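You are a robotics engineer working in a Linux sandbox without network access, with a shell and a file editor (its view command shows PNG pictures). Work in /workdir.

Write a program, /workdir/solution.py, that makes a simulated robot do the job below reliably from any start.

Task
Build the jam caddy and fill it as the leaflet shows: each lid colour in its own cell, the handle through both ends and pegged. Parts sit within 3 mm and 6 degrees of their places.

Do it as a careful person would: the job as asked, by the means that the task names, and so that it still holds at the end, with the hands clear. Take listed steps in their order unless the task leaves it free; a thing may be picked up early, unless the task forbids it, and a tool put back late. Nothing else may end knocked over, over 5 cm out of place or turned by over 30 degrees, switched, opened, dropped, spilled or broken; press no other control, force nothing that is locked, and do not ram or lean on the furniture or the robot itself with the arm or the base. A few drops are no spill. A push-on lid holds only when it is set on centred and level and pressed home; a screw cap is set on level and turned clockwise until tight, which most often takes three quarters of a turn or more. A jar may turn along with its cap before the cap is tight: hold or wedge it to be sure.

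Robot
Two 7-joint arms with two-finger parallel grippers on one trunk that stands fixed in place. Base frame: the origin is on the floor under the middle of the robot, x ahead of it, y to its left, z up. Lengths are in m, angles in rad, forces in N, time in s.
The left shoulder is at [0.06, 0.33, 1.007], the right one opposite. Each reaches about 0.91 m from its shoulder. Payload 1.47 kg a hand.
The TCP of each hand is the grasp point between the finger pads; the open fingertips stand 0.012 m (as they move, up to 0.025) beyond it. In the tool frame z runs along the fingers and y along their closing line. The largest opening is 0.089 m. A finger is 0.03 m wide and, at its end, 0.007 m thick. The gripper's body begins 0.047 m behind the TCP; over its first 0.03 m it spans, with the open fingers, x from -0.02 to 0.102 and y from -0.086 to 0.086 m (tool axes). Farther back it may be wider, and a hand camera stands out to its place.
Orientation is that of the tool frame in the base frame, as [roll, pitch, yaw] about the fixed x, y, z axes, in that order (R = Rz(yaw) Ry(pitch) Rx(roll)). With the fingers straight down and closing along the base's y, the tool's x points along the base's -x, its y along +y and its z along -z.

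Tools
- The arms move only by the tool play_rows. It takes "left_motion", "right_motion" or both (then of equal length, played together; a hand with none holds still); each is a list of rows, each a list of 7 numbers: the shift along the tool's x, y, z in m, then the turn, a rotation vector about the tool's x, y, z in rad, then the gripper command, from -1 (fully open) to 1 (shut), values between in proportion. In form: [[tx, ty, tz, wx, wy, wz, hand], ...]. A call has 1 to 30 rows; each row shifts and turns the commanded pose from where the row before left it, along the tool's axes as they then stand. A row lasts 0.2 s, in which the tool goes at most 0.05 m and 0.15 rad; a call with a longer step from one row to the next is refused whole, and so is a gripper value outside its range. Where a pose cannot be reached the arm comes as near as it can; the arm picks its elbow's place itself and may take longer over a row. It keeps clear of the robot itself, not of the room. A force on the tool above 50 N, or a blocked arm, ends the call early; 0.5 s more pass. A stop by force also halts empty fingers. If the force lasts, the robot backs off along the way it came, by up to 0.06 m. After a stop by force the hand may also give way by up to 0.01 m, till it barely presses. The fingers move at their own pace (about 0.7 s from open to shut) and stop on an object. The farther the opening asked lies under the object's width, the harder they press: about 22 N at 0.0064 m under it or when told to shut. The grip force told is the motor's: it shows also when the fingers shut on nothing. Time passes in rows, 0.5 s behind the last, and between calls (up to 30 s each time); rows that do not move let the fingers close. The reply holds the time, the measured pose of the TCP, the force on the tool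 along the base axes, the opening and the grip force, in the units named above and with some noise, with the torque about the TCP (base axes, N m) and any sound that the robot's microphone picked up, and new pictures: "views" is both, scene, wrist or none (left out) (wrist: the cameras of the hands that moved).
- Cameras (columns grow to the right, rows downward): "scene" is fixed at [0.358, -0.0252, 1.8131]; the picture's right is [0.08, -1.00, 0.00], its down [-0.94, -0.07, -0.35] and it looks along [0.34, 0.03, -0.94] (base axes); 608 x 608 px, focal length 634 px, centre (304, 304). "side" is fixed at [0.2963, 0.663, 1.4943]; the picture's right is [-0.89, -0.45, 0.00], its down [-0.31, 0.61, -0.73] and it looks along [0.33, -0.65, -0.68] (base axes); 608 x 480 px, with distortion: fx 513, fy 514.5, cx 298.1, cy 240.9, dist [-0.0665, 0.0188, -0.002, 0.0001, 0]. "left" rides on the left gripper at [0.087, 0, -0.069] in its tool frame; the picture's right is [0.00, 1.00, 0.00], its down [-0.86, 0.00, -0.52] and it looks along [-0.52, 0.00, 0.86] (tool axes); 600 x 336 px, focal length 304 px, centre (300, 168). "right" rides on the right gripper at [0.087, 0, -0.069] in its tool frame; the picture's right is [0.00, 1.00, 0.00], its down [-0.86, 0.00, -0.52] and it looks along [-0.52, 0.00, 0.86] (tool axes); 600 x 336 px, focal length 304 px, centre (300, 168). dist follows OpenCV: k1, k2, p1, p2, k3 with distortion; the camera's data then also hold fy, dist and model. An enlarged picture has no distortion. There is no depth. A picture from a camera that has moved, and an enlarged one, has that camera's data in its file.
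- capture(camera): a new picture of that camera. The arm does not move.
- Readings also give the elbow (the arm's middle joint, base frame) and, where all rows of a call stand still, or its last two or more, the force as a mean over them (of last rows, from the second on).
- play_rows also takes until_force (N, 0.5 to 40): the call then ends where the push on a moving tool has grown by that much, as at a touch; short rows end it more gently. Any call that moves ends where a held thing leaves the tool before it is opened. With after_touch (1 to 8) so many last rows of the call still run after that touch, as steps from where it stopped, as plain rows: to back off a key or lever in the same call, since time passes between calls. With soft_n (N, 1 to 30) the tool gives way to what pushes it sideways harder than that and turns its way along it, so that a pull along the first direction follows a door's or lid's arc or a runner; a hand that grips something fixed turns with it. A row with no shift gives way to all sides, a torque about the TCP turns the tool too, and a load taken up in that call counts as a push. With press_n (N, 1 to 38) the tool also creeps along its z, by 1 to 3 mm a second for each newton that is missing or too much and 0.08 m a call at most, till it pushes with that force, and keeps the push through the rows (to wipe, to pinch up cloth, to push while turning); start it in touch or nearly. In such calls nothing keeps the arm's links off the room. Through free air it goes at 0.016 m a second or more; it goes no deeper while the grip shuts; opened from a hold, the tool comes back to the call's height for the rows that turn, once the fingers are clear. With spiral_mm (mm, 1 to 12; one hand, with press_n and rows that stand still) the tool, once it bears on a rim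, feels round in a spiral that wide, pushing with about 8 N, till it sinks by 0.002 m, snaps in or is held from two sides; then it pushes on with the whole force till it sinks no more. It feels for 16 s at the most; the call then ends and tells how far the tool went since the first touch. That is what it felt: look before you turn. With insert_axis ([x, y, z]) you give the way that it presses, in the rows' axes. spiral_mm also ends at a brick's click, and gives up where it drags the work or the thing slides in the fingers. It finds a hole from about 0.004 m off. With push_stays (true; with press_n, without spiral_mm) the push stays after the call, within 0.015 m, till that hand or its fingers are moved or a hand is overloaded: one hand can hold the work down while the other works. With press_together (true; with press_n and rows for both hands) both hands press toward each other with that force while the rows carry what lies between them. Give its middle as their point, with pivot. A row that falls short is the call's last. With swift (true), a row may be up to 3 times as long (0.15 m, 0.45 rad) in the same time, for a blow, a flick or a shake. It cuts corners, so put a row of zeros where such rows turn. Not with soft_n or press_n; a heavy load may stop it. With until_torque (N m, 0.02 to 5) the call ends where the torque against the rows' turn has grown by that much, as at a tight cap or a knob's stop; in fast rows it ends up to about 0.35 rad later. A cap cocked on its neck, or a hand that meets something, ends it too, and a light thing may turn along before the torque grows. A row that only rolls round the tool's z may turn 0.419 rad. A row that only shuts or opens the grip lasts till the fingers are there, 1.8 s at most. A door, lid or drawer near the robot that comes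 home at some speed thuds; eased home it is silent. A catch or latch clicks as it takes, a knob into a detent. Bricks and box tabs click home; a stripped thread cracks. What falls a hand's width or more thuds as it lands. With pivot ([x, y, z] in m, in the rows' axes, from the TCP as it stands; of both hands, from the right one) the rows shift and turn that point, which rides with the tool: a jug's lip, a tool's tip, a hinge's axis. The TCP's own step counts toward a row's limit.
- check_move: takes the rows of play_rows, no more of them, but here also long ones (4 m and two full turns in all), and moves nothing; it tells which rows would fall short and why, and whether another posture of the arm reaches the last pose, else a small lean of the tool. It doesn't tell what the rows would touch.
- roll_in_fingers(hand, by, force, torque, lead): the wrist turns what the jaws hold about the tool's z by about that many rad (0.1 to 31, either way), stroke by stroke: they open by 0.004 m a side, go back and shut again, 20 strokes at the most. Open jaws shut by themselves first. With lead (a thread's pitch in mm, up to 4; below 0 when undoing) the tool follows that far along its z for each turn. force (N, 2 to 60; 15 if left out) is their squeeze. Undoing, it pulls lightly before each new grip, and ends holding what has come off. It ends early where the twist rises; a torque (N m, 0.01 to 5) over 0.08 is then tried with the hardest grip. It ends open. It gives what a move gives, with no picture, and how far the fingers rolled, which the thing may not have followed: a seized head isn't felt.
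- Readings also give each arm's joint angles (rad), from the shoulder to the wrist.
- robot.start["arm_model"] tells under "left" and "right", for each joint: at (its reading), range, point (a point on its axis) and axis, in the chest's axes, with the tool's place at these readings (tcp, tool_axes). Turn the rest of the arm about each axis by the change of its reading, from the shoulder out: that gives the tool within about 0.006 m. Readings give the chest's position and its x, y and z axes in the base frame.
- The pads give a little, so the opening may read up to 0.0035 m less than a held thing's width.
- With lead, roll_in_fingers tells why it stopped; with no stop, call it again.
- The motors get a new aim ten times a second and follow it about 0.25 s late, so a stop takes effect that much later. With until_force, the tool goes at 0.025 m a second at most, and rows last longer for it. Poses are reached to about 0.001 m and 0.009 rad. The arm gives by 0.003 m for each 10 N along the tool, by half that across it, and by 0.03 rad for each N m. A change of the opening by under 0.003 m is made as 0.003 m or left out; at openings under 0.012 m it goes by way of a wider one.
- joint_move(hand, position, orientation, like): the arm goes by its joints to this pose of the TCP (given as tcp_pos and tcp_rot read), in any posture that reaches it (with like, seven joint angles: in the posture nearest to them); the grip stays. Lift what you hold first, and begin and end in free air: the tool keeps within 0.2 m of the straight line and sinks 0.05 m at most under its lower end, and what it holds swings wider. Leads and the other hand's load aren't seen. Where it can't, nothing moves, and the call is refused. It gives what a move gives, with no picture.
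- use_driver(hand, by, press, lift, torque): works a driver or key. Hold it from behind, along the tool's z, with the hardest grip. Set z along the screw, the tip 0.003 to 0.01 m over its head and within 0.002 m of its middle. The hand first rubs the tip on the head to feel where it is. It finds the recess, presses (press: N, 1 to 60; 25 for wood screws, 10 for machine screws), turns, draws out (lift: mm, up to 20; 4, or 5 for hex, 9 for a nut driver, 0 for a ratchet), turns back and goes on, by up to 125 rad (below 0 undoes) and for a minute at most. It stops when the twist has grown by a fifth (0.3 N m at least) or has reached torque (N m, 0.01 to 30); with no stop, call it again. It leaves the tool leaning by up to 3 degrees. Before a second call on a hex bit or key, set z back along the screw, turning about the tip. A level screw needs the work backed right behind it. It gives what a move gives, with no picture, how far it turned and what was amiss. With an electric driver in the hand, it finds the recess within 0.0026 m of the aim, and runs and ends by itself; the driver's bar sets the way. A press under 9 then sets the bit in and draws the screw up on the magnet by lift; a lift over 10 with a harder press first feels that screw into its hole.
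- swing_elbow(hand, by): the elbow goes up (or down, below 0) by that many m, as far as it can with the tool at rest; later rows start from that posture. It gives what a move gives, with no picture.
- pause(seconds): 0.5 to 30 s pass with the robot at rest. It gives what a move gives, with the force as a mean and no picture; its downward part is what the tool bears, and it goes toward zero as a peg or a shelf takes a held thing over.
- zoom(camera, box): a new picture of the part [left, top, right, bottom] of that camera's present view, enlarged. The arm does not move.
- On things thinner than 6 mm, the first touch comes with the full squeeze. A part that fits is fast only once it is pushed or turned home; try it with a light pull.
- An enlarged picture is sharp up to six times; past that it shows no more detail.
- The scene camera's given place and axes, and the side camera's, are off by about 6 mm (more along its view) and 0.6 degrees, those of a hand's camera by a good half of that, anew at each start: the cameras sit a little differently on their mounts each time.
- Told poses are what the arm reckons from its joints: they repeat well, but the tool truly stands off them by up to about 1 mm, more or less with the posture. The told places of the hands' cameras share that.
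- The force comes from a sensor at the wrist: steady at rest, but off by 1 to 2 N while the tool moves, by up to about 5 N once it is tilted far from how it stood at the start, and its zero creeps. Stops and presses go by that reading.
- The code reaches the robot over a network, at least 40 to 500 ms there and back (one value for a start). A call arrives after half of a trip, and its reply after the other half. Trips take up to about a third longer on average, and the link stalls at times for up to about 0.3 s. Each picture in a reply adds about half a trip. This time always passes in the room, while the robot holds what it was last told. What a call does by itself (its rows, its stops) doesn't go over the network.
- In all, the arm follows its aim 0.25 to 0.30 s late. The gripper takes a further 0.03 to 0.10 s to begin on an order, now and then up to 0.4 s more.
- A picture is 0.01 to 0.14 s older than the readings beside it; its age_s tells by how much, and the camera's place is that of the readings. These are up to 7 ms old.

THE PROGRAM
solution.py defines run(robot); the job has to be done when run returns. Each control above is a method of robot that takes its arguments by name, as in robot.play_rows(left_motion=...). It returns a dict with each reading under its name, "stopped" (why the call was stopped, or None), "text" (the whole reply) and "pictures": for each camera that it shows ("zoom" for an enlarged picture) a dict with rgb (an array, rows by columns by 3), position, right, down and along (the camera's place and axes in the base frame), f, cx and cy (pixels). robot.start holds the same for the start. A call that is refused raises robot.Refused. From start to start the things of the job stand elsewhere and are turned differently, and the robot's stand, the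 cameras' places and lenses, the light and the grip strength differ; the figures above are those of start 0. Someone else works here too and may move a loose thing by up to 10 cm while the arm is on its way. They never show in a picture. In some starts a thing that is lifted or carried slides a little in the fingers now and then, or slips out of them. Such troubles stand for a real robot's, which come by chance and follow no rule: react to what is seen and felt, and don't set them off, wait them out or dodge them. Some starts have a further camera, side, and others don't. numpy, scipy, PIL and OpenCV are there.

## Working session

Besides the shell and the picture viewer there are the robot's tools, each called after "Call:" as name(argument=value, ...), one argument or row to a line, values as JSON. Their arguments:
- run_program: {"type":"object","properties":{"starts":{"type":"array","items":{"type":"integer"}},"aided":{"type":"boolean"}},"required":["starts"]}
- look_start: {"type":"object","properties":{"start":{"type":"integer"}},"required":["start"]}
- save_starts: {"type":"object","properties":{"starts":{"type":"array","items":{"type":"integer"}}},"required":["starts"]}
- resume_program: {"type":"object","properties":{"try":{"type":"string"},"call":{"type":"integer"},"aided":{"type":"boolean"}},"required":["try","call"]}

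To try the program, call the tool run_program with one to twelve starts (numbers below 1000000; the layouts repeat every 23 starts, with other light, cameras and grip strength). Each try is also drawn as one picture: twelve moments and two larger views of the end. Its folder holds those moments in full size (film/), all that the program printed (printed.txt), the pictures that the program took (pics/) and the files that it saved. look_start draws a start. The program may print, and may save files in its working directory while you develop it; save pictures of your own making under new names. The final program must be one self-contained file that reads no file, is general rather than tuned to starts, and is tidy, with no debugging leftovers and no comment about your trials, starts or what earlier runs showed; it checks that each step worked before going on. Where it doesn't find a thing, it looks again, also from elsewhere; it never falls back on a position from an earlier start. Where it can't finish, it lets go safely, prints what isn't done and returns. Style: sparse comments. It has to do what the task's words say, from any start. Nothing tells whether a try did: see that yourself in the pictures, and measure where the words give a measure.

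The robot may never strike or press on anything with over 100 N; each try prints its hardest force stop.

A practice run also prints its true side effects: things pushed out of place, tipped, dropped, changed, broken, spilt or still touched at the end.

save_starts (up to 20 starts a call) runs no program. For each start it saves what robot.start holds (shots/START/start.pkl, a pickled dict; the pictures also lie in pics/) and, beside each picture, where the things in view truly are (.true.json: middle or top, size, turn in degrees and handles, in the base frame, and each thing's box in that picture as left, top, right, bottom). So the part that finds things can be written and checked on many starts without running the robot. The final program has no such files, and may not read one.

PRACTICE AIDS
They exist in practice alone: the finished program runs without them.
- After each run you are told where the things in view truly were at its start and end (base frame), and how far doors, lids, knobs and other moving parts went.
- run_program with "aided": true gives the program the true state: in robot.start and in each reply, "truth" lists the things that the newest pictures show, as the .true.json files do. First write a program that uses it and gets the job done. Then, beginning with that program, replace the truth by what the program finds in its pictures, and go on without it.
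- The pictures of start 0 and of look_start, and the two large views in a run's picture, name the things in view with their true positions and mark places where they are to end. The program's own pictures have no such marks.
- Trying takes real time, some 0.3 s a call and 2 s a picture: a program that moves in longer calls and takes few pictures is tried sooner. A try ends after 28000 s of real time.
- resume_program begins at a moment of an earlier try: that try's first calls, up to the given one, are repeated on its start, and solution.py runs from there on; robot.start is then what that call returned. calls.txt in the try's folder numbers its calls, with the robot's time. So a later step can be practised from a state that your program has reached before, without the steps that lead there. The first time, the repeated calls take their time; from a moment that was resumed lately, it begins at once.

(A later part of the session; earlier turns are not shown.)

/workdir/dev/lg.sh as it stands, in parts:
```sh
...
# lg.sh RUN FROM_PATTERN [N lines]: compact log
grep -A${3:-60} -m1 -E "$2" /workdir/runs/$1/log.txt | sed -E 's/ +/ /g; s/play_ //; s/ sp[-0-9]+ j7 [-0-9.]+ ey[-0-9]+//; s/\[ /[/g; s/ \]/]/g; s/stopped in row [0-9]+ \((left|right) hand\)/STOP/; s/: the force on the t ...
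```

Call:
run_program(
  starts=[144,145,146,147,148,149,150,151,152,153],
  aided=true,
)

```text
start 144: the program ran to its end; ended at 1125 s after 609 calls; force stops 0; side effects: none; picture: runs/031_start144/film.png
truly, at the start (base frame, m): caddy frame middle [0.742, 0.017, 0.795], turned -89.0 degrees; side slat middle [0.589, 0.316, 0.748], turned -89.0 degrees; side slat middle [0.644, 0.316, 0.748], turned -89.0 degrees; long divider middle [0.702, 0.317, 0.748], turned -89.0 degrees; short divider middle [0.76, 0.387, 0.748], turned -89.0 degrees; short divider middle [0.762, 0.242, 0.748], turned -89.0 degrees; strawberry jam jar middle [0.685, -0.278, 0.76], turned -114.0 degrees; apricot jam jar middle [0.601, -0.364, 0.76], turned -97.0 degrees; plum jam jar middle [0.684, -0.193, 0.76], turned -80.0 degrees; gooseberry jam jar middle [0.6, -0.279, 0.76], turned -113.0 degrees; blueberry jam jar middle [0.686, -0.363, 0.76], turned -96.0 degrees; lemon jam jar middle [0.599, -0.194, 0.76], turned -79.0 degrees; handle bar middle [0.765, -0.273, 0.749], turned -89.0 degrees; peg middle [0.595, 0.176, 0.752], turned -89.0 degrees; peg middle [0.665, 0.176, 0.752], turned -89.0 degrees
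truly, at the end (base frame, m): caddy frame middle [0.621, 0.019, 0.795], turned -90.0 degrees; side slat middle [0.681, 0.019, 0.756], turned -90.0 degrees; side slat middle [0.562, 0.019, 0.756], turned -90.0 degrees; long divider middle [0.621, 0.019, 0.756], turned -90.0 degrees; short divider middle [0.621, -0.009, 0.756], turned 180.0 degrees; short divider middle [0.621, 0.047, 0.756], turned -1.0 degrees; strawberry jam jar middle [0.591, 0.075, 0.768], turned -116.0 degrees; apricot jam jar middle [0.591, 0.019, 0.768], turned -72.0 degrees; plum jam jar middle [0.591, -0.035, 0.768], turned -80.0 degrees; gooseberry jam jar middle [0.653, 0.074, 0.768], turned -151.0 degrees; blueberry jam jar middle [0.654, 0.019, 0.768], turned 54.0 degrees; lemon jam jar middle [0.653, -0.036, 0.768], turned -81.0 degrees; handle bar middle [0.765, -0.273, 0.749], turned -89.0 degrees; peg middle [0.595, 0.176, 0.752], turned -89.0 degrees; peg middle [0.665, 0.176, 0.752], turned -89.0 degrees; cream work board middle [0.802, 0.018, 0.738], turned -89.0 degrees
Trying again: the blue jar has slipped from the fingers.
Trying again: the green jar has slipped from the fingers.
The caddy is built and filled.

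start 145: the program ran to its end; ended at 1018 s after 519 calls; force stops 0; side effects: none; picture: runs/031_start145/film.png
truly, at the start (base frame, m): caddy frame middle [0.737, -0.038, 0.795], turned -92.0 degrees; side slat middle [0.597, 0.267, 0.748], turned -92.0 degrees; side slat middle [0.652, 0.265, 0.748], turned -92.0 degrees; long divider middle [0.71, 0.263, 0.748], turned -92.0 degrees; short divider middle [0.771, 0.331, 0.748], turned -92.0 degrees; short divider middle [0.767, 0.186, 0.748], turned -92.0 degrees; strawberry jam jar middle [0.667, -0.331, 0.76], turned -117.0 degrees; apricot jam jar middle [0.579, -0.413, 0.76], turned -100.0 degrees; plum jam jar middle [0.67, -0.246, 0.76], turned -83.0 degrees; gooseberry jam jar middle [0.582, -0.328, 0.76], turned -116.0 degrees; blueberry jam jar middle [0.664, -0.415, 0.76], turned -99.0 degrees; lemon jam jar middle [0.585, -0.243, 0.76], turned -82.0 degrees; handle bar middle [0.747, -0.328, 0.749], turned -92.0 degrees; peg middle [0.597, 0.127, 0.752], turned -92.0 degrees; peg middle [0.667, 0.125, 0.752], turned -92.0 degrees
truly, at the end (base frame, m): caddy frame middle [0.604, -0.034, 0.795], turned -90.0 degrees; side slat middle [0.663, -0.035, 0.756], turned -90.0 degrees; side slat middle [0.545, -0.034, 0.756], turned -90.0 degrees; long divider middle [0.604, -0.034, 0.756], turned -90.0 degrees; short divider middle [0.604, -0.006, 0.756], turned -179.0 degrees; short divider middle [0.604, -0.062, 0.756], turned -1.0 degrees; strawberry jam jar middle [0.574, 0.022, 0.768], turned -116.0 degrees; apricot jam jar middle [0.574, -0.034, 0.768], turned -69.0 degrees; plum jam jar middle [0.575, -0.088, 0.768], turned -83.0 degrees; gooseberry jam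 jar middle [0.636, 0.021, 0.768], turned -84.0 degrees; blueberry jam jar middle [0.634, -0.034, 0.768], turned -97.0 degrees; lemon jam jar middle [0.635, -0.09, 0.768], turned -110.0 degrees; handle bar middle [0.747, -0.328, 0.749], turned -92.0 degrees; peg middle [0.597, 0.127, 0.752], turned -92.0 degrees; peg middle [0.667, 0.125, 0.752], turned -92.0 degrees; cream work board middle [0.797, -0.04, 0.738], turned -92.0 degrees
The caddy is built and filled.

start 146: the program ran to its end; ended at 952 s after 530 calls; force stops 0; side effects: none; picture: runs/031_start146/film.png
truly, at the start (base frame, m): caddy frame middle [0.732, -0.077, 0.795], turned -93.0 degrees; side slat middle [0.601, 0.232, 0.748], turned -93.0 degrees; side slat middle [0.656, 0.228, 0.748], turned -93.0 degrees; long divider middle [0.714, 0.225, 0.748], turned -93.0 degrees; short divider middle [0.777, 0.291, 0.748], turned -93.0 degrees; short divider middle [0.768, 0.146, 0.748], turned -93.0 degrees; strawberry jam jar middle [0.655, -0.368, 0.76], turned -118.0 degrees; apricot jam jar middle [0.565, -0.447, 0.76], turned -101.0 degrees; plum jam jar middle [0.66, -0.283, 0.76], turned -84.0 degrees; gooseberry jam jar middle [0.57, -0.363, 0.76], turned -117.0 degrees; blueberry jam jar middle [0.65, -0.453, 0.76], turned -100.0 degrees; lemon jam jar middle [0.575, -0.278, 0.76], turned -83.0 degrees; handle bar middle [0.735, -0.368, 0.749], turned -93.0 degrees; peg middle [0.597, 0.092, 0.752], turned -93.0 degrees; peg middle [0.667, 0.087, 0.752], turned -93.0 degrees
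truly, at the end (base frame, m): caddy frame middle [0.607, -0.066, 0.795], turned -91.0 degrees; side slat middle [0.666, -0.067, 0.756], turned -91.0 degrees; side slat middle [0.548, -0.065, 0.756], turned -91.0 degrees; long divider middle [0.608, -0.066, 0.756], turned -91.0 degrees; short divider middle [0.608, -0.038, 0.756], turned 180.0 degrees; short divider middle [0.607, -0.094, 0.756], turned 0.0 degrees; strawberry jam jar middle [0.579, -0.012, 0.768], turned -115.0 degrees; apricot jam jar middle [0.576, -0.066, 0.768], turned -71.0 degrees; plum jam jar middle [0.575, -0.121, 0.768], turned -83.0 degrees; gooseberry jam jar middle [0.639, -0.012, 0.768], turned -85.0 degrees; blueberry jam jar middle [0.64, -0.067, 0.768], turned 82.0 degrees; lemon jam jar middle [0.637, -0.123, 0.768], turned -81.0 degrees; handle bar middle [0.735, -0.368, 0.749], turned -93.0 degrees; peg middle [0.597, 0.092, 0.752], turned -93.0 degrees; peg middle [0.667, 0.087, 0.752], turned -93.0 degrees; cream work board middle [0.792, -0.081, 0.738], turned -93.0 degrees
The caddy is built and filled.

start 147: the program ran to its end; ended at 832 s after 501 calls; force stops 0; side effects: none; picture: runs/031_start147/film.png
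truly, at the start (base frame, m): caddy frame middle [0.743, -0.07, 0.795], turned -93.0 degrees; side slat middle [0.607, 0.236, 0.748], turned -93.0 degrees; side slat middle [0.662, 0.234, 0.748], turned -93.0 degrees; long divider middle [0.72, 0.231, 0.748], turned -93.0 degrees; short divider middle [0.782, 0.299, 0.748], turned -93.0 degrees; short divider middle [0.776, 0.154, 0.748], turned -93.0 degrees; strawberry jam jar middle [0.67, -0.362, 0.76], turned -118.0 degrees; apricot jam jar middle [0.582, -0.443, 0.76], turned -101.0 degrees; plum jam jar middle [0.674, -0.277, 0.76], turned -84.0 degrees; gooseberry jam jar middle [0.585, -0.358, 0.76], turned -117.0 degrees; blueberry jam jar middle [0.667, -0.447, 0.76], turned -100.0 degrees; lemon jam jar middle [0.589, -0.273, 0.76], turned -83.0 degrees; handle bar middle [0.75, -0.361, 0.749], turned -93.0 degrees; peg middle [0.606, 0.096, 0.752], turned -93.0 degrees; peg middle [0.676, 0.093, 0.752], turned -93.0 degrees
truly, at the end (base frame, m): caddy frame middle [0.626, -0.061, 0.795], turned -90.0 degrees; side slat middle [0.685, -0.061, 0.756], turned -90.0 degrees; side slat middle [0.567, -0.061, 0.756], turned -90.0 degrees; long divider middle [0.625, -0.061, 0.756], turned -90.0 degrees; short divider middle [0.625, -0.033, 0.756], turned 178.0 degrees; short divider middle [0.626, -0.089, 0.756], turned -1.0 degrees; strawberry jam jar middle [0.596, -0.004, 0.768], turned -114.0 degrees; apricot jam jar middle [0.595, -0.061, 0.768], turned -68.0 degrees; plum jam jar middle [0.595, -0.116, 0.768], turned -80.0 degrees; gooseberry jam jar middle [0.658, -0.005, 0.768], turned -103.0 degrees; blueberry jam jar middle [0.657, -0.061, 0.768], turned 62.0 degrees; lemon jam jar middle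 [0.659, -0.115, 0.768], turned -79.0 degrees; handle bar middle [0.751, -0.361, 0.749], turned -93.0 degrees; peg middle [0.606, 0.096, 0.752], turned -93.0 degrees; peg middle [0.676, 0.093, 0.752], turned -93.0 degrees; cream work board middle [0.803, -0.073, 0.738], turned -93.0 degrees
Trying again: the yellow jar has slipped from the fingers.
Trying again: the green jar has slipped from the fingers.
The caddy is built and filled.

start 148: the program ran to its end; ended at 765 s after 482 calls; force stops 0; side effects: none; picture: runs/031_start148/film.png
truly, at the start (base frame, m): caddy frame middle [0.731, -0.041, 0.795], turned -88.0 degrees; side slat middle [0.571, 0.254, 0.748], turned -88.0 degrees; side slat middle [0.626, 0.256, 0.748], turned -88.0 degrees; long divider middle [0.684, 0.258, 0.748], turned -88.0 degrees; short divider middle [0.74, 0.33, 0.748], turned -88.0 degrees; short divider middle [0.745, 0.185, 0.748], turned -88.0 degrees; strawberry jam jar middle [0.681, -0.338, 0.76], turned -113.0 degrees; apricot jam jar middle [0.599, -0.426, 0.76], turned -96.0 degrees; plum jam jar middle [0.678, -0.253, 0.76], turned -79.0 degrees; gooseberry jam jar middle [0.596, -0.341, 0.76], turned -112.0 degrees; blueberry jam jar middle [0.684, -0.423, 0.76], turned -95.0 degrees; lemon jam jar middle [0.593, -0.256, 0.76], turned -78.0 degrees; handle bar middle [0.761, -0.33, 0.749], turned -88.0 degrees; peg middle [0.581, 0.114, 0.752], turned -88.0 degrees; peg middle [0.651, 0.116, 0.752], turned -88.0 degrees
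truly, at the end (base frame, m): caddy frame middle [0.615, -0.046, 0.795], turned -90.0 degrees; side slat middle [0.675, -0.046, 0.756], turned -90.0 degrees; side slat middle [0.556, -0.046, 0.756], turned -90.0 degrees; long divider middle [0.616, -0.046, 0.756], turned -90.0 degrees; short divider middle [0.615, -0.074, 0.756], turned -1.0 degrees; short divider middle [0.615, -0.018, 0.756], turned 0.0 degrees; strawberry jam jar middle [0.584, 0.01, 0.768], turned -115.0 degrees; apricot jam jar middle [0.586, -0.047, 0.768], turned -55.0 degrees; plum jam jar middle [0.585, -0.102, 0.768], turned -82.0 degrees; gooseberry jam jar middle [0.646, 0.01, 0.768], turned -68.0 degrees; blueberry jam jar middle [0.648, -0.044, 0.768], turned -96.0 degrees; lemon jam jar middle [0.648, -0.102, 0.768], turned -110.0 degrees; handle bar middle [0.761, -0.33, 0.749], turned -88.0 degrees; peg middle [0.58, 0.114, 0.752], turned -88.0 degrees; peg middle [0.65, 0.116, 0.752], turned -88.0 degrees; cream work board middle [0.791, -0.039, 0.738], turned -88.0 degrees
The caddy is built and filled.

start 149: the program ran to its end; ended at 2265 s after 1239 calls; force stops 0; side effects: none; picture: runs/031_start149/film.png
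truly, at the start (base frame, m): caddy frame middle [0.721, -0.025, 0.795], turned -92.0 degrees; side slat middle [0.583, 0.28, 0.748], turned -92.0 degrees; side slat middle [0.638, 0.278, 0.748], turned -92.0 degrees; long divider middle [0.696, 0.276, 0.748], turned -92.0 degrees; short divider middle [0.758, 0.344, 0.748], turned -92.0 degrees; short divider middle [0.752, 0.199, 0.748], turned -92.0 degrees; strawberry jam jar middle [0.65, -0.318, 0.76], turned -117.0 degrees; apricot jam jar middle [0.561, -0.399, 0.76], turned -100.0 degrees; plum jam jar middle [0.653, -0.233, 0.76], turned -83.0 degrees; gooseberry jam jar middle [0.565, -0.314, 0.76], turned -116.0 degrees; blueberry jam jar middle [0.646, -0.403, 0.76], turned -99.0 degrees; lemon jam jar middle [0.568, -0.229, 0.76], turned -82.0 degrees; handle bar middle [0.73, -0.316, 0.749], turned -92.0 degrees; peg middle [0.582, 0.14, 0.752], turned -92.0 degrees; peg middle [0.652, 0.138, 0.752], turned -92.0 degrees; scrap tin middle [0.715, 0.71, 0.734], turned -90.0 degrees
truly, at the end (base frame, m): caddy frame middle [0.6, -0.013, 0.795], turned -90.0 degrees; side slat middle [0.583, 0.28, 0.748], turned -92.0 degrees; side slat middle [0.638, 0.278, 0.748], turned -92.0 degrees; long divider middle [0.6, -0.013, 0.756], turned -90.0 degrees; short divider middle [0.599, 0.014, 0.756], turned 178.0 degrees; short divider middle [0.6, -0.041, 0.756], turned 1.0 degrees; strawberry jam jar middle [0.569, 0.042, 0.768], turned -117.0 degrees; apricot jam jar middle [0.569, -0.013, 0.768], turned 16.0 degrees; plum jam jar middle [0.569, -0.069, 0.768], turned -85.0 degrees; gooseberry jam jar middle [0.631, 0.042, 0.768], turned -55.0 degrees; blueberry jam jar middle [0.63, -0.013, 0.768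], turned 69.0 degrees; lemon jam jar middle [0.631, -0.069, 0.768], turned -168.0 degrees; handle bar middle [0.73, -0.316, 0.749], turned -92.0 degrees; peg middle [0.582, 0.14, 0.752], turned -92.0 degrees; peg middle [0.652, 0.138, 0.752], turned -92.0 degrees; cream work board middle [0.781, -0.028, 0.738], turned -92.0 degrees
Trying again: the slat is not to be seen.
Trying again: the slat is not to be found.
Trying again: the slat is not to be found.
Trying again: the slat is not to be found.
Trying again: the slat is not to be found.
Trying again: the slat is not to be seen.
Trying again: the slat is not to be found.
Trying again: the slat is not to be found.
Trying again: the slat is not to be found.
Trying again: the slat is not to be found.
Trying again: the yellow jar has slipped from the fingers.
Trying again: the green jar has slipped from the fingers.
The caddy is built and filled.

start 150: the program ran to its end; ended at 999 s after 578 calls; force stops 0; side effects: none; picture: runs/031_start150/film.png
truly, at the start (base frame, m): caddy frame middle [0.734, -0.024, 0.795], turned -91.0 degrees; side slat middle [0.591, 0.279, 0.748], turned -91.0 degrees; side slat middle [0.646, 0.278, 0.748], turned -91.0 degrees; long divider middle [0.704, 0.277, 0.748], turned -91.0 degrees; short divider middle [0.764, 0.346, 0.748], turned -91.0 degrees; short divider middle [0.761, 0.201, 0.748], turned -91.0 degrees; strawberry jam jar middle [0.668, -0.317, 0.76], turned -116.0 degrees; apricot jam jar middle [0.581, -0.401, 0.76], turned -99.0 degrees; plum jam jar middle [0.67, -0.232, 0.76], turned -82.0 degrees; gooseberry jam jar middle [0.583, -0.316, 0.76], turned -115.0 degrees; blueberry jam jar middle [0.666, -0.402, 0.76],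 turned -98.0 degrees; lemon jam jar middle [0.585, -0.231, 0.76], turned -81.0 degrees; handle bar middle [0.748, -0.314, 0.749], turned -91.0 degrees; peg middle [0.593, 0.139, 0.752], turned -91.0 degrees; peg middle [0.663, 0.138, 0.752], turned -91.0 degrees
truly, at the end (base frame, m): caddy frame middle [0.61, -0.028, 0.795], turned -90.0 degrees; side slat middle [0.669, -0.027, 0.756], turned -90.0 degrees; side slat middle [0.551, -0.028, 0.756], turned -90.0 degrees; long divider middle [0.61, -0.027, 0.756], turned -90.0 degrees; short divider middle [0.61, 0.001, 0.756], turned 180.0 degrees; short divider middle [0.611, -0.055, 0.756], turned -1.0 degrees; strawberry jam jar middle [0.58, 0.028, 0.768], turned -116.0 degrees; apricot jam jar middle [0.581, -0.028, 0.768], turned -54.0 degrees; plum jam jar middle [0.58, -0.083, 0.768], turned -33.0 degrees; gooseberry jam jar middle [0.641, 0.027, 0.768], turned -84.0 degrees; blueberry jam jar middle [0.642, -0.027, 0.768], turned -97.0 degrees; lemon jam jar middle [0.642, -0.083, 0.768], turned -111.0 degrees; handle bar middle [0.757, -0.315, 0.749], turned -105.0 degrees; peg middle [0.593, 0.139, 0.752], turned -91.0 degrees; peg middle [0.663, 0.138, 0.752], turned -91.0 degrees; cream work board middle [0.794, -0.025, 0.738], turned -91.0 degrees
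Trying again: the purple jar has slipped from the fingers.
The caddy is built and filled.

start 151: the program ran to its end; ended at 1006 s after 524 calls; force stops 0; side effects: none; picture: runs/031_start151/film.png
truly, at the start (base frame, m): caddy frame middle [0.741, -0.035, 0.795], turned -89.0 degrees; side slat middle [0.585, 0.262, 0.748], turned -89.0 degrees; side slat middle [0.64, 0.263, 0.748], turned -89.0 degrees; long divider middle [0.698, 0.264, 0.748], turned -89.0 degrees; short divider middle [0.756, 0.335, 0.748], turned -89.0 degrees; short divider middle [0.759, 0.19, 0.748], turned -89.0 degrees; strawberry jam jar middle [0.687, -0.331, 0.76], turned -114.0 degrees; apricot jam jar middle [0.604, -0.418, 0.76], turned -97.0 degrees; plum jam jar middle [0.686, -0.246, 0.76], turned -80.0 degrees; gooseberry jam jar middle [0.602, -0.333, 0.76], turned -113.0 degrees; blueberry jam jar middle [0.689, -0.416, 0.76], turned -96.0 degrees; lemon jam jar middle [0.601, -0.248, 0.76], turned -79.0 degrees; handle bar middle [0.767, -0.325, 0.749], turned -89.0 degrees; peg middle [0.593, 0.122, 0.752], turned -89.0 degrees; peg middle [0.663, 0.123, 0.752], turned -89.0 degrees
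truly, at the end (base frame, m): caddy frame middle [0.622, -0.043, 0.795], turned -90.0 degrees; side slat middle [0.682, -0.044, 0.756], turned -90.0 degrees; side slat middle [0.563, -0.043, 0.756], turned -90.0 degrees; long divider middle [0.622, -0.043, 0.756], turned -90.0 degrees; short divider middle [0.622, -0.071, 0.756], turned -180.0 degrees; short divider middle [0.622, -0.016, 0.756], turned -4.0 degrees; strawberry jam jar middle [0.593, 0.013, 0.768], turned -111.0 degrees; apricot jam jar middle [0.591, -0.042, 0.768], turned -67.0 degrees; plum jam jar middle [0.592, -0.098, 0.768], turned -82.0 degrees; gooseberry jam jar middle [0.653, 0.011, 0.768], turned -98.0 degrees; blueberry jam jar middle [0.654, -0.044, 0.768], turned -100.0 degrees; lemon jam jar middle [0.654, -0.1, 0.768], turned -80.0 degrees; handle bar middle [0.767, -0.325, 0.749], turned -89.0 degrees; peg middle [0.593, 0.122, 0.752], turned -89.0 degrees; peg middle [0.663, 0.123, 0.752], turned -89.0 degrees; cream work board middle [0.801, -0.034, 0.738], turned -89.0 degrees
Trying again: the red jar has slipped from the fingers.
Trying again: the green jar has slipped from the fingers.
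The caddy is built and filled.

start 152: the program ran to its end; ended at 792 s after 471 calls; force stops 0; side effects: none; picture: runs/031_start152/film.png
truly, at the start (base frame, m): caddy frame middle [0.738, -0.065, 0.795], turned -87.0 degrees; side slat middle [0.572, 0.227, 0.748], turned -87.0 degrees; side slat middle [0.627, 0.23, 0.748], turned -87.0 degrees; long divider middle [0.685, 0.233, 0.748], turned -87.0 degrees; short divider middle [0.74, 0.306, 0.748], turned -87.0 degrees; short divider middle [0.748, 0.161, 0.748], turned -87.0 degrees; strawberry jam jar middle [0.695, -0.362, 0.76], turned -112.0 degrees; apricot jam jar middle [0.615, -0.452, 0.76], turned -95.0 degrees; plum jam jar middle [0.69, -0.278, 0.76], turned -78.0 degrees; gooseberry jam jar middle [0.61, -0.367, 0.76], turned -111.0 degrees; blueberry jam jar middle [0.699, -0.447, 0.76], turned -94.0 degrees; lemon jam jar middle [0.605, -0.282, 0.76], turned -77.0 degrees; handle bar middle [0.774, -0.353, 0.749], turned -87.0 degrees; peg middle [0.585, 0.087, 0.752], turned -87.0 degrees; peg middle [0.654, 0.091, 0.752], turned -87.0 degrees
truly, at the end (base frame, m): caddy frame middle [0.614, -0.057, 0.795], turned -90.0 degrees; side slat middle [0.674, -0.058, 0.756], turned -90.0 degrees; side slat middle [0.555, -0.057, 0.756], turned -90.0 degrees; long divider middle [0.614, -0.058, 0.756], turned -90.0 degrees; short divider middle [0.614, -0.085, 0.756], turned -1.0 degrees; short divider middle [0.614, -0.03, 0.756], turned -2.0 degrees; strawberry jam jar middle [0.583, -0.003, 0.768], turned -114.0 degrees; apricot jam jar middle [0.584, -0.057, 0.768], turned -54.0 degrees; plum jam jar middle [0.584, -0.111, 0.768], turned -81.0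 degrees; gooseberry jam jar middle [0.647, -0.001, 0.768], turned -77.0 degrees; blueberry jam jar middle [0.646, -0.057, 0.768], turned 82.0 degrees; lemon jam jar middle [0.645, -0.112, 0.768], turned -110.0 degrees; handle bar middle [0.774, -0.353, 0.749], turned -87.0 degrees; peg middle [0.584, 0.087, 0.752], turned -87.0 degrees; peg middle [0.654, 0.091, 0.752], turned -87.0 degrees; cream work board middle [0.798, -0.061, 0.738], turned -87.0 degrees
Trying again: the green jar has slipped from the fingers.
The caddy is built and filled.

start 153: the program ran to its end; ended at 842 s after 497 calls; force stops 0; side effects: none; picture: runs/031_start153/film.png
truly, at the start (base frame, m): caddy frame middle [0.734, 0.021, 0.795], turned -91.0 degrees; side slat middle [0.589, 0.323, 0.748], turned -91.0 degrees; side slat middle [0.644, 0.322, 0.748], turned -91.0 degrees; long divider middle [0.702, 0.321, 0.748], turned -91.0 degrees; short divider middle [0.762, 0.39, 0.748], turned -91.0 degrees; short divider middle [0.76, 0.245, 0.748], turned -91.0 degrees; strawberry jam jar middle [0.669, -0.273, 0.76], turned -116.0 degrees; apricot jam jar middle [0.582, -0.357, 0.76], turned -99.0 degrees; plum jam jar middle [0.67, -0.188, 0.76], turned -82.0 degrees; gooseberry jam jar middle [0.584, -0.272, 0.76], turned -115.0 degrees; blueberry jam jar middle [0.667, -0.358, 0.76], turned -98.0 degrees; lemon jam jar middle [0.585, -0.187, 0.76], turned -81.0 degrees; handle bar middle [0.749, -0.27, 0.749], turned -91.0 degrees; peg middle [0.591, 0.183, 0.752], turned -91.0 degrees; peg middle [0.661, 0.182, 0.752], turned -91.0 degrees; cream work board middle [0.794, 0.02, 0.738], turned -91.0 degrees
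truly, at the end (base frame, m): caddy frame middle [0.623, 0.02, 0.795], turned -90.0 degrees; side slat middle [0.683, 0.021, 0.756], turned -90.0 degrees; side slat middle [0.564, 0.021, 0.756], turned -90.0 degrees; long divider middle [0.624, 0.02, 0.756], turned -90.0 degrees; short divider middle [0.623, 0.048, 0.756], turned 179.0 degrees; short divider middle [0.623, -0.008, 0.756], turned 0.0 degrees; strawberry jam jar middle [0.593, 0.076, 0.768], turned -116.0 degrees; apricot jam jar middle [0.594, 0.02, 0.768], turned -66.0 degrees; plum jam jar middle [0.594, -0.036, 0.768], turned -82.0 degrees; gooseberry jam jar middle [0.654, 0.075, 0.768], turned -100.0 degrees; blueberry jam jar middle [0.656, 0.02, 0.768], turned -97.0 degrees; lemon jam jar middle [0.656, -0.034, 0.768], turned -80.0 degrees; handle bar middle [0.749, -0.27, 0.749], turned -91.0 degrees; peg middle [0.592, 0.183, 0.752], turned -91.0 degrees; peg middle [0.662, 0.182, 0.752], turned -91.0 degrees; cream work board middle [0.794, 0.02, 0.738], turned -91.0 degrees
The caddy is built and filled.
```

```bash
cd /workdir; rm dev/options.json
f() { sed -E 's/ +/ /g; s/play_ //; s/ sp[-0-9]+ j7 [-0-9.]+ ey[-0-9]+//; s/\[ /[/g; s/ \]/]/g; s/stopped in row [0-9]+ \((left|right) hand\)/STOP/; s/: the force on the tool changed.*//; s/ nudge.*//' | cut -c1-260; }; n=$(grep -n -m1 "^find_parts" runs/031_start149/log.txt | cut -d: -f1); sed -n "$((n)),$((n+62))p" runs/031_start149/log.txt | f | grep -v "^ #"; ls runs/031_start149 | grep -v "^fit" | head -20 | tr '\n' ' '; sed -n 52,77p src/9_dev.py
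```

```text
find_parts [call 49, 232s]
 sight20 handle r15 True 0.96 0.99 (730.9,-315.8,741.1 h-2.15 t0.0) moved 2.3
 sight20 red jar r15 True 0.86 0.95 (650.7,-318.0,730.9 h-0.60 t0.0) moved 3.3
 sight20 orange jar r15 True 0.85 0.93 (562.4,-400.0,730.9 h-0.71 t0.0) moved 2.4
 sight20 yellow jar r15 True 0.68 0.91 (568.6,-229.8,731.0 h-4.19 t0.0) moved 2.0
 sight20 green jar r15 True 0.86 0.92 (565.6,-315.1,730.9 h-4.18 t0.0) moved 1.0
 sight20 blue jar r15 True 0.89 0.97 (647.8,-403.7,730.8 h-2.22 t0.0) moved 2.9
 sight20 purple jar r15 True 0.89 0.94 (653.9,-233.3,730.9 h-2.77 t0.0) moved 1.1
 sight22 slat r15 True 0.92 0.94 (638.1,278.6,731.0 h-2.12 t0.0) moved 2.1
 sight22 slat r15 True 0.90 0.94 (583.0,281.4,731.0 h-2.03 t0.0) moved 1.7
 sight22 short divider r15 True 0.92 0.92 (752.0,199.9,731.0 h-1.86 t0.0) moved 1.9
 sight22 short divider r15 True 0.97 0.84 (757.5,345.0,731.1 h-1.77 t0.0) moved 1.7
 sight22 long divider r15 True 0.94 0.80 (695.7,277.0,730.9 h-1.97 t0.0) moved 2.6
 sight22 peg r15 True 0.90 0.98 (652.6,138.1,732.0 h-2.94 t0.0) moved 1.2
 sight22 peg r15 True 0.84 0.97 (582.6,140.5,732.0 h-3.00 t0.0) moved 1.1
PARTS board (784.0,-27.0,731.0 h-3.00 t0.0) frame (600.2,-13.4,732.0 h0.09 t0.0) [('caddy frame', [0.721, -0.025, 0.795])] ora(-222,-373) gre(-218,-288) yel(-215,-203) peg(-201,168) sla(-201,308) sla(-146,306) blu(-136,-377) red(-133,-291) peg(-131,165) pur(-1
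set_in slat [call 52, 240s]
choose slat [call 52, 240s]
 -> left 6.8 (583.3,289.8,774.6 h87.97 t160.0) slant False held [-6.94 -0. 43.87 -116.4 116.4 -20.53]
 sight23 slat r30 False 0.84 0.00 (583.0,281.4,731.0 h-2.03 t0.0) moved 0.0
 sight23 slat r130 False 0.84 0.00 (583.0,281.4,731.0 h-2.03 t0.0) moved 0.0
TROUBLE the slat is not to be seen
clear_hands [call 56, 259s]
check_frame [call 67, 290s]
draw_frame_near [call 68, 292s]
set_in slat [call 68, 292s]
recover slat [call 68, 292s]
 sight27 slat r0 True 0.90 0.97 (638.1,278.6,731.0 h-2.11 t0.0) moved 0.0
 sight27 long divider r0 True 0.94 0.81 (695.7,277.0,730.9 h-1.96 t0.0) moved 0.1
 sight27 short divider r0 True 0.94 0.96 (752.0,199.9,731.1 h-1.91 t0.0) moved 0.1
 sight27 short divider r0 True 0.99 0.88 (757.5,345.0,731.2 h-1.78 t0.0) moved 0.1
 sight25 purple jar r0 True 0.88 0.94 (653.9,-233.3,730.7 h-2.39 t0.0) moved 0.2
 sight25 orange jar r0 True 0.85 0.94 (562.4,-400.0,730.8 h1.59 t0.0) moved 1.0
 sight25 red jar r0 True 0.82 0.95 (650.7,-318.1,730.7 h-1.48 t0.0) moved 0.5
 sight25 yellow jar r0 True 0.59 0.91 (568.6,-229.9,730.9 h-2.88 t0.0) moved 0.6
 sight25 blue jar r0 True 0.86 0.97 (647.8,-403.7,730.7 h-2.27 t0.0) moved 0.2
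 sight25 green jar r0 True 0.88 0.92 (565.7,-315.2,730.8 h-3.53 t0.0) moved 0.4
 sight25 handle r0 True 0.95 0.99 (730.9,-315.7,741.2 h-2.15 t0.0) moved 0.1
 sight27 peg r0 True 0.96 0.97 (582.5,140.6,732.0 h-3.00 t0.0) moved 0.0
 sight27 peg r0 True 0.98 0.98 (652.6,138.1,732.0 h-2.86 t0.0) moved 0.0
locate slat [call 71, 296s]
 truth [([0.583, 0.28, 0.748], -92.0, 0, [0.731, 0.765]), ([0.638, 0.278, 0.748], -92.0, 0, [0.731, 0.765])]
 carve34 slat scene 1817px -> False middle [583. 281. 748.] h-2 t0
calls.txt carve034.pkl carve053.pkl carve072.pkl carve091.pkl carve110.pkl carve133.pkl carve137.pkl carve156.pkl carve160.pkl carve179.pkl carve183.pkl carve202.pkl carve206.pkl carve225.pkl carve229.pkl carve325.pkl carve332.pkl carve336.pkl carve351.pkl def sight(view, thing, world, reach=0):
    if view.camera != "scene": dump(f"sight{view.id:03d}", [view], world, used=[world.index(thing)])
    N["sighting"] = 1; b = thing.pose; ok = _sight(view, thing, world, reach); N["sighting"] = 0
    log(f" sight{getattr(view, 'id', 0)} {thing.name} r{reach} {bool(ok)} {N['settled'][0]:.2f} {N['settled'][1]:.2f} {p4(thing.pose)} moved {apart(thing.shape, b, thing.pose):.1f}"); return ok
_search = search
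def search(views, thing, world):
    if thing.kind in ("frame", "handle") and TXT: dump(f"search_{thing.kind}", views, world, truth=N.get("truth"), start=N.get("truth0"))
    return _search(views, thing, world)
_register = register
def register(views, frame, world):
    if TXT: dump(f"register{views[0].id:03d}", views, world, used=[world.index(frame)])
    QUIET[0] += 1
    try: ok = _register(views, frame, world); r = _fit(views, [frame], world, {}, (0.6,))[frame]
    finally: QUIET[0] -= 1
    if TXT: log(f" register {ok} {r[0]:.2f}/{r[1]:.0f} mount {untwist(views[0].mount.pose)} frame {p4(frame.pose)}")
    return ok
_recognise = recognise
def recognise(views, thing, world, pixels):
    key = {"red": "strawb", "orange": "apricot", "purple": "plum", "green": "goose", "blue": "blueb", "yellow": "lemon"}.get(thing.colour, thing.kind)
    T = N.get("truth") or []
    log("  truth", [(t.get("centre"), t.get("yaw"), t.get("tilt"), t.get("foot_top_z")) for t in (T.get("things", T) if isinstance(T, dict) else T) if key in t["name"]])
    n = max(v.id for v in views); dump(f"carve{n:03d}", views, world + [thing], used=[len(world)], pixels=pixels)
    QUIET[0] += 1
    try: ok = _recognise(views, thing, world, pixels)
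    finally: QUIET[0] -= 1
    log(f" carve{n} {thing.name} {views[-1].camera} {len(pixels)}px -> {ok} middle {apply(thing.pose, thing.shape.middle).round()} h{heading(thing.pose):.0f} t{tilt(thing.pose):.0f}"); return ok
```

```bash
cd /workdir && cat src/4_world.py
```

```text
# ---------------------------------------------------------------- what stands where

PARTS = ([("handle", "wood")] + [("jar", colour) for colour in LIDS]
         + 2 * [("slat", "paint")] + 2 * [("short divider", "pine")] + [("long divider", "pine")]
         + 2 * [("peg", "pink")])
RESTING = {"handle": 10.0, "peg": 1.0}
TABLE_EDGE, LEAFLET_FOOT = -320, 110
# How far a pose may be off, for the fits.
ON_BOARD, IN_CADDY = (6, 6, 0.5, 0, 0, 3), (1.5, 1.5, 2, 1, 1, 1)
IN_HAND, HANGING = (0.4, 3, 3, 3, 0.5, 0.3), (0.4, 3, 3, 0.25, 0.25, 0.3)
OWN_VIEW, FAR_VIEW = (0.3, 0.3, 0.3, 0.04, 0.04, 0.04), (1, 1, 1, 0.1, 0.1, 0.1)
HAND_MOUNT, SCENE_MOUNT = (3, 3, 3, 0.4, 0.4, 0.4), (6, 6, 10, 0.6, 0.6, 0.6)


def bare(view, thing, world):
    """The pixels that show the near part of the board, with nothing known on it but the thing."""
    taken = [(o.shape, view.place(o)) for o in world if o is not thing and o.kind not in ("board", "holder")]
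    known = ~(view.cover(taken, 2) | view.cover(view.hand_shapes(), 5))
    for board in (o for o in world if o.kind == "board" and o is not thing):
        where = apply(inv(board.pose), view.ground(view.grid * view.size, BOARD_Z))
        near_part = (where[..., 0] > -252) & (where[..., 0] < 62) & (np.abs(where[..., 1]) < 455)
        known &= cv2.resize(near_part.astype(np.float32), view.rgb.shape[1::-1]) > 0.5
    return known


def match(view, thing, world, guesses, reach, turns, cell):
    """The score and pose of each place near the guesses at which the thing's colour shows."""
    known, like, shape = bare(view, thing, world), view.colour(thing.colour), MARKS.get(thing.kind, thing.shape)
    turns = (0,) if thing.kind in ROUND else turns
    return [peak for guess in guesses for peak in spot(view, shape, like, known, guess, reach, turns, cell)]


def hidden(view, thing, world):
    """Whether too little of the thing would show in the picture to judge by."""
    return len(view.tint(thing, world)) < len(MARKS.get(thing.kind, thing.shape).core) / 5


def sight(view, thing, world, reach=0):
    """Fix a loose thing's pose from one picture, if it shows within reach of where it was. Returns how well it shows."""
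    before = thing.pose
    standing = tilt(before) < 0.5 and before[2, 3] < BOARD_Z + 11
    starts = [(before, COARSE[2:])]
    if reach and standing:
        turns, cell = (span(6, 2), 1.0) if reach < 50 else (span(90, 5), 2.0)
        _, seen = match(view, thing, world, [before], reach, turns, cell)[0]
        if thing.kind == "frame":
            wide, turns = span(reach + 15, 1 + reach / 60), span(reach / 4, 1 + reach / 60)
            starts.append((scan([view], thing, world, wide, wide, 0, 0, 0, turns), COARSE[2:]))
        for thing.pose in (before, seen):
            turns = 0 if thing.kind in ROUND else span(4, 1)
            starts.append((scan([view], thing, world, span(10, 1), span(18, 1.5), 0, 0, 0, turns), FINE))
        starts.append((seen, COARSE))
    elif reach:
        beside = np.array([shift(x, y) for x, y in itertools.product(span(5, 1), repeat=2)])
        starts.append((plainest([view], thing, world, beside @ before), FINE))
    share, tint = settle([view], thing, world, starts, ON_BOARD if standing else 6 * (0.7,))
    coloured = thing.kind == "frame" or tint > (0.1 if share > 0.8 else 0.25)
    if share > (0.62 - 0.17 * tint if reach and standing else 0.45) and (coloured or share > 0.7 and not standing):
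        return share
    thing.pose = before
    return 0.0


def register(views, frame, world):
    """Fit the mount of a hand's camera and the frame to that camera's pictures. Tells whether they match."""
    mount, start, results = views[0].mount, raised(frame.pose, BOARD_Z - frame.pose[2, 3]), []
    free = {frame: (6, 6, 0.2, 0, 0, 3), mount: HAND_MOUNT}
    for depth in span(14, 7):
        mount.pose, frame.pose = shift(z=depth), start
        frame.pose = scan(views[:1], frame, world, span(40, 2), span(40, 2), 0, 0, 0, span(3, 1.5))
        for count in range(len(views)):
            share, _ = fit(views[:count + 1], [frame], world, free, (10, 8) * (count > 0) + COARSE)[frame]
        results.append((share, mount.pose, frame.pose))
    _, mount.pose, frame.pose = max(results, key=lambda result: result[0])
    return fit(views, [frame], world, free | {view: OWN_VIEW for view in views})[frame][0] > 0.65


def sunk(view, thing, world):
    """How deep the thing would reach into any other."""
    others = [o for o in world if o is not thing and o.kind != "holder" and (thing.kind, o.kind) != ("peg", "handle")]
    return -min(gap(thing.shape, thing.pose, o.shape, view.place(o)) for o in others)


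def facing(views, T):
    """The picture that has this place nearest to its middle."""
    return min(views, key=lambda view: norm(view.project(T[:3, 3])[0] - view.size / 2))


def search(views, thing, world):
    """Look for a standing thing all over the board, by its colour and then its edges. Tells whether it shows."""
    tiles = [world[0].pose @ shift(x, y, RESTING.get(thing.kind, 0)) for x in (-190, -50) for y in range(-420, 421, 140)]
    owners = [facing(views, T) for T in tiles]
    results, tried = [], []
    for turns in ((0,), span(90, 10)):
        found = [(score, pose, view) for view in views for score, pose in
                 match(view, thing, world, [T for T, owner in zip(tiles, owners) if owner is view], 80, turns, 2.0)]
        found.sort(key=lambda peak: -peak[0])
        for score, pose, view in found[:14]:
            if score >= found[0][0] / 2 and all(apart(thing.shape, pose, other) > 8 for other in tried):
                tried.append(pose)
                thing.pose = pose
                share = sight(view, thing, world, 15) * (sunk(view, thing, world) < 5)
                if share > 0.8:
                    return True
                results.append((share * (1 + 0.4 * tinted([view], thing, world)), share, thing.pose))
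        _, share, thing.pose = max(results, key=lambda result: result[0])
        if share > (0.5 if thing.kind in (*ROUND, "frame") else 0.66):
            return True
    return False


def changed(view, before):
    """How much each pixel differs from an earlier picture of the same view, by more than a shadow would."""
    now, then = (np.log(cv2.GaussianBlur(v.rgb.astype(np.float32), (0, 0), 1.5) + 12) for v in (view, before))
    d = now - then - np.median(now - then, axis=(0, 1))
    return np.max([np.ptp(d, axis=2) / 0.22, d.mean(2) / 0.3, d.mean(2) / -1.2], axis=0).clip(0, 1)


def strays(view, thing, world, before=None):
    """Patches of the thing's colour that nothing known explains: area, place, picture and pixels of each."""
    odd = bare(view, thing, world).astype(np.float32)
    if before:
        new = changed(view, before) * ~view.cover(view.hand_shapes(), 8)
        for other in (o for o in world if o.parent):
            new *= 1 - view.cover([(other.shape, view.place(other))], 3) * (view.colour(other.colour) > 0.2)
        if thing.colour == "pine":
            new *= 1 - view.cover([(o.shape, o.pose) for o in world if o.kind == "frame"], 8) * view.colour("brown")
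        odd = np.maximum(odd, new)
    found, least = [], 0.06 * np.sort(np.ptp(MARKS.get(thing.kind, thing.shape).corners, axis=0))[1:].prod()
    for centre, _, pixels in blobs(cv2.GaussianBlur(view.colour(thing.colour) * odd, (0, 0), 1.5), 12):
        point = view.ground(centre, BOARD_Z + 20)
        area = len(pixels) * (view.project(point)[1] / view.f) ** 2
        if area > least and TABLE_EDGE < apply(inv(world[0].pose), point)[0] < LEAFLET_FOOT:
            found.append((area, point, view, pixels))
    return found


def placings(views, thing, pixels):
    """Poses of the thing's coloured part, unrolled, that lie behind these pixels of the last picture."""
    centre, heights = pixels.mean(0), BOARD_Z + np.arange(-6, 150, 3 if thing.kind in ROUND else 6)
    if thing.kind in ROUND:
        poses, line = [shift(*views[-1].ground(centre, z)) for z in heights], span(3, 3)
    else:
        way = np.linalg.svd(pixels - centre, full_matrices=False)[2][0]
        ends = centre + np.outer(np.percentile((pixels - centre) @ way, (1, 99)), way)
        poses, length = [], np.ptp(thing.shape.corners[:, 1])
        for levels in itertools.product(heights, heights):
            a, b = map(views[-1].ground, ends, levels)
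            x, y, z = unit(b - a)
            if norm(b - a) < length + 20:
                poses += [shift(*(a + b) / 2) @ turn(z=np.degrees(np.arctan2(-x, y))) @ turn(x=np.degrees(np.arcsin(z)))
                          @ shift(y=s * (length - norm(b - a)) / 2) for s in (-1, 0, 1)]
        line = span(length / 2 - 5, 8)
    if not poses:
        return np.zeros((0, 4, 4))
    poses, votes, seen = np.array(poses), 0, 1
    for view in views:
        uv = view.project(apply(poses, np.outer(line, (0, 1, 0))))[0]
        known = view.inside(uv) * (1 - sample(view.cover(view.hand_shapes(), 4).astype(np.float32), uv))
        votes, seen = votes + (known * sample(view.colour(thing.colour), uv)).sum(1), seen + known.sum(1)
    return poses[votes / seen > max(0.3, 0.8 * (votes / seen).max())]


def neck(views, pose):
    """How plainly the pale neck of a lying jar shows between lid and jam."""
    crest = 23 * unit(pose[2, :3] * (1, 1, 0)) + np.outer((37, 51, 42, 44, 46), UP)
    lines = np.array([apply(pose @ turn(z=a), crest) for a in span(40, 20)])
    pale = np.vstack([sample(view.tones.min(2), view.project(lines)[0]) for view in views])
    return np.median(pale[:, 2:].max(1) - pale[:, :2].max(1))


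def recognise(views, thing, world, pixels):
    """Fit the thing, in any attitude, to a patch of its colour in the last picture. Tells whether it matches."""
    shape, mark, results = thing.shape, MARKS.get(thing.kind, thing.shape), []

    def judge(pose):
        thing.pose = raised(pose, max(0.0, BOARD_Z - apply(pose, shape.corners)[:, 2].min()))
        thing.pose = scan(views, thing, world, span(10, 2), span(15, 2.5), span(12, 2), 0, 0, 0)
        share, weight = fit(views, [thing], world, {thing: (10, 10, 10, 15, 15, 15)}, COARSE)[thing]
        tint = tinted(views, thing, world)
        explained = views[-1].cover([(shape, thing.pose)], 4)[pixels[:, 1], pixels[:, 0]].mean()
        depth = sunk(views[0], thing, world)
        worth = (share - 0.35) * weight * (0.5 + tint) * (0.5 + explained) * np.clip(1.5 - depth / 4, 0.1, 1)
        plain = share > 0.5 and tint > (0.1 if share > 0.7 else 0.4)
        results.append((worth, plain and explained > 0.5 and depth < 3, thing.pose))

    poses = placings(views, thing, pixels)
    if not len(poses):
        return False
    if thing.kind in ROUND:
        attitudes = [np.eye(4), turn(x=180)] + [turn(z=a) @ turn(x=b) for a in range(0, 360, 30) for b in (45, 90)]
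    else:
        attitudes = [turn(y=a) for a in range(0, 180, 15)]
    for T in attitudes:
        rolled = poses @ T @ shift(*-mark.middle)
        thing.pose = rolled[len(rolled) // 2]
        judge(plainest(views, thing, world, rolled))
    flip = about(shape.middle, turn(y=180))
    twins = {"peg": about(mark.middle, turn(x=180)), "handle": about(shape.middle, turn(y=90))}
    for _, _, pose in sorted(results, key=lambda result: -result[0])[:3]:
        judge(pose @ twins.get(thing.kind, flip))
    _, matches, pose = max(results, key=lambda result: result[0])
    if thing.kind == "jar" and 45 < tilt(pose) < 135:
        pose = max(pose, pose @ flip, key=lambda T: neck(views, T))
    elif thing.kind in ("jar", "slat", "handle"):
        pose = min(pose, pose @ flip, key=tilt)
    elif thing.kind == "peg" and 70 < tilt(pose) < 100 and apply(pose, mark.middle)[2] < BOARD_Z + 12:
        axis = unit(np.cross(UP, pose[:3, 2]))  # It rests on the side of its head, which is the heavier end.
        pose = about(apply(pose, mark.middle), turn(*axis * (90 - tilt(pose)))) @ pose
    clear = apply(pose, shape.corners)[:, 2].min() - BOARD_Z
    thing.pose = raised(pose, -clear if -4 < clear < 5.5 else 0)
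    return matches
```

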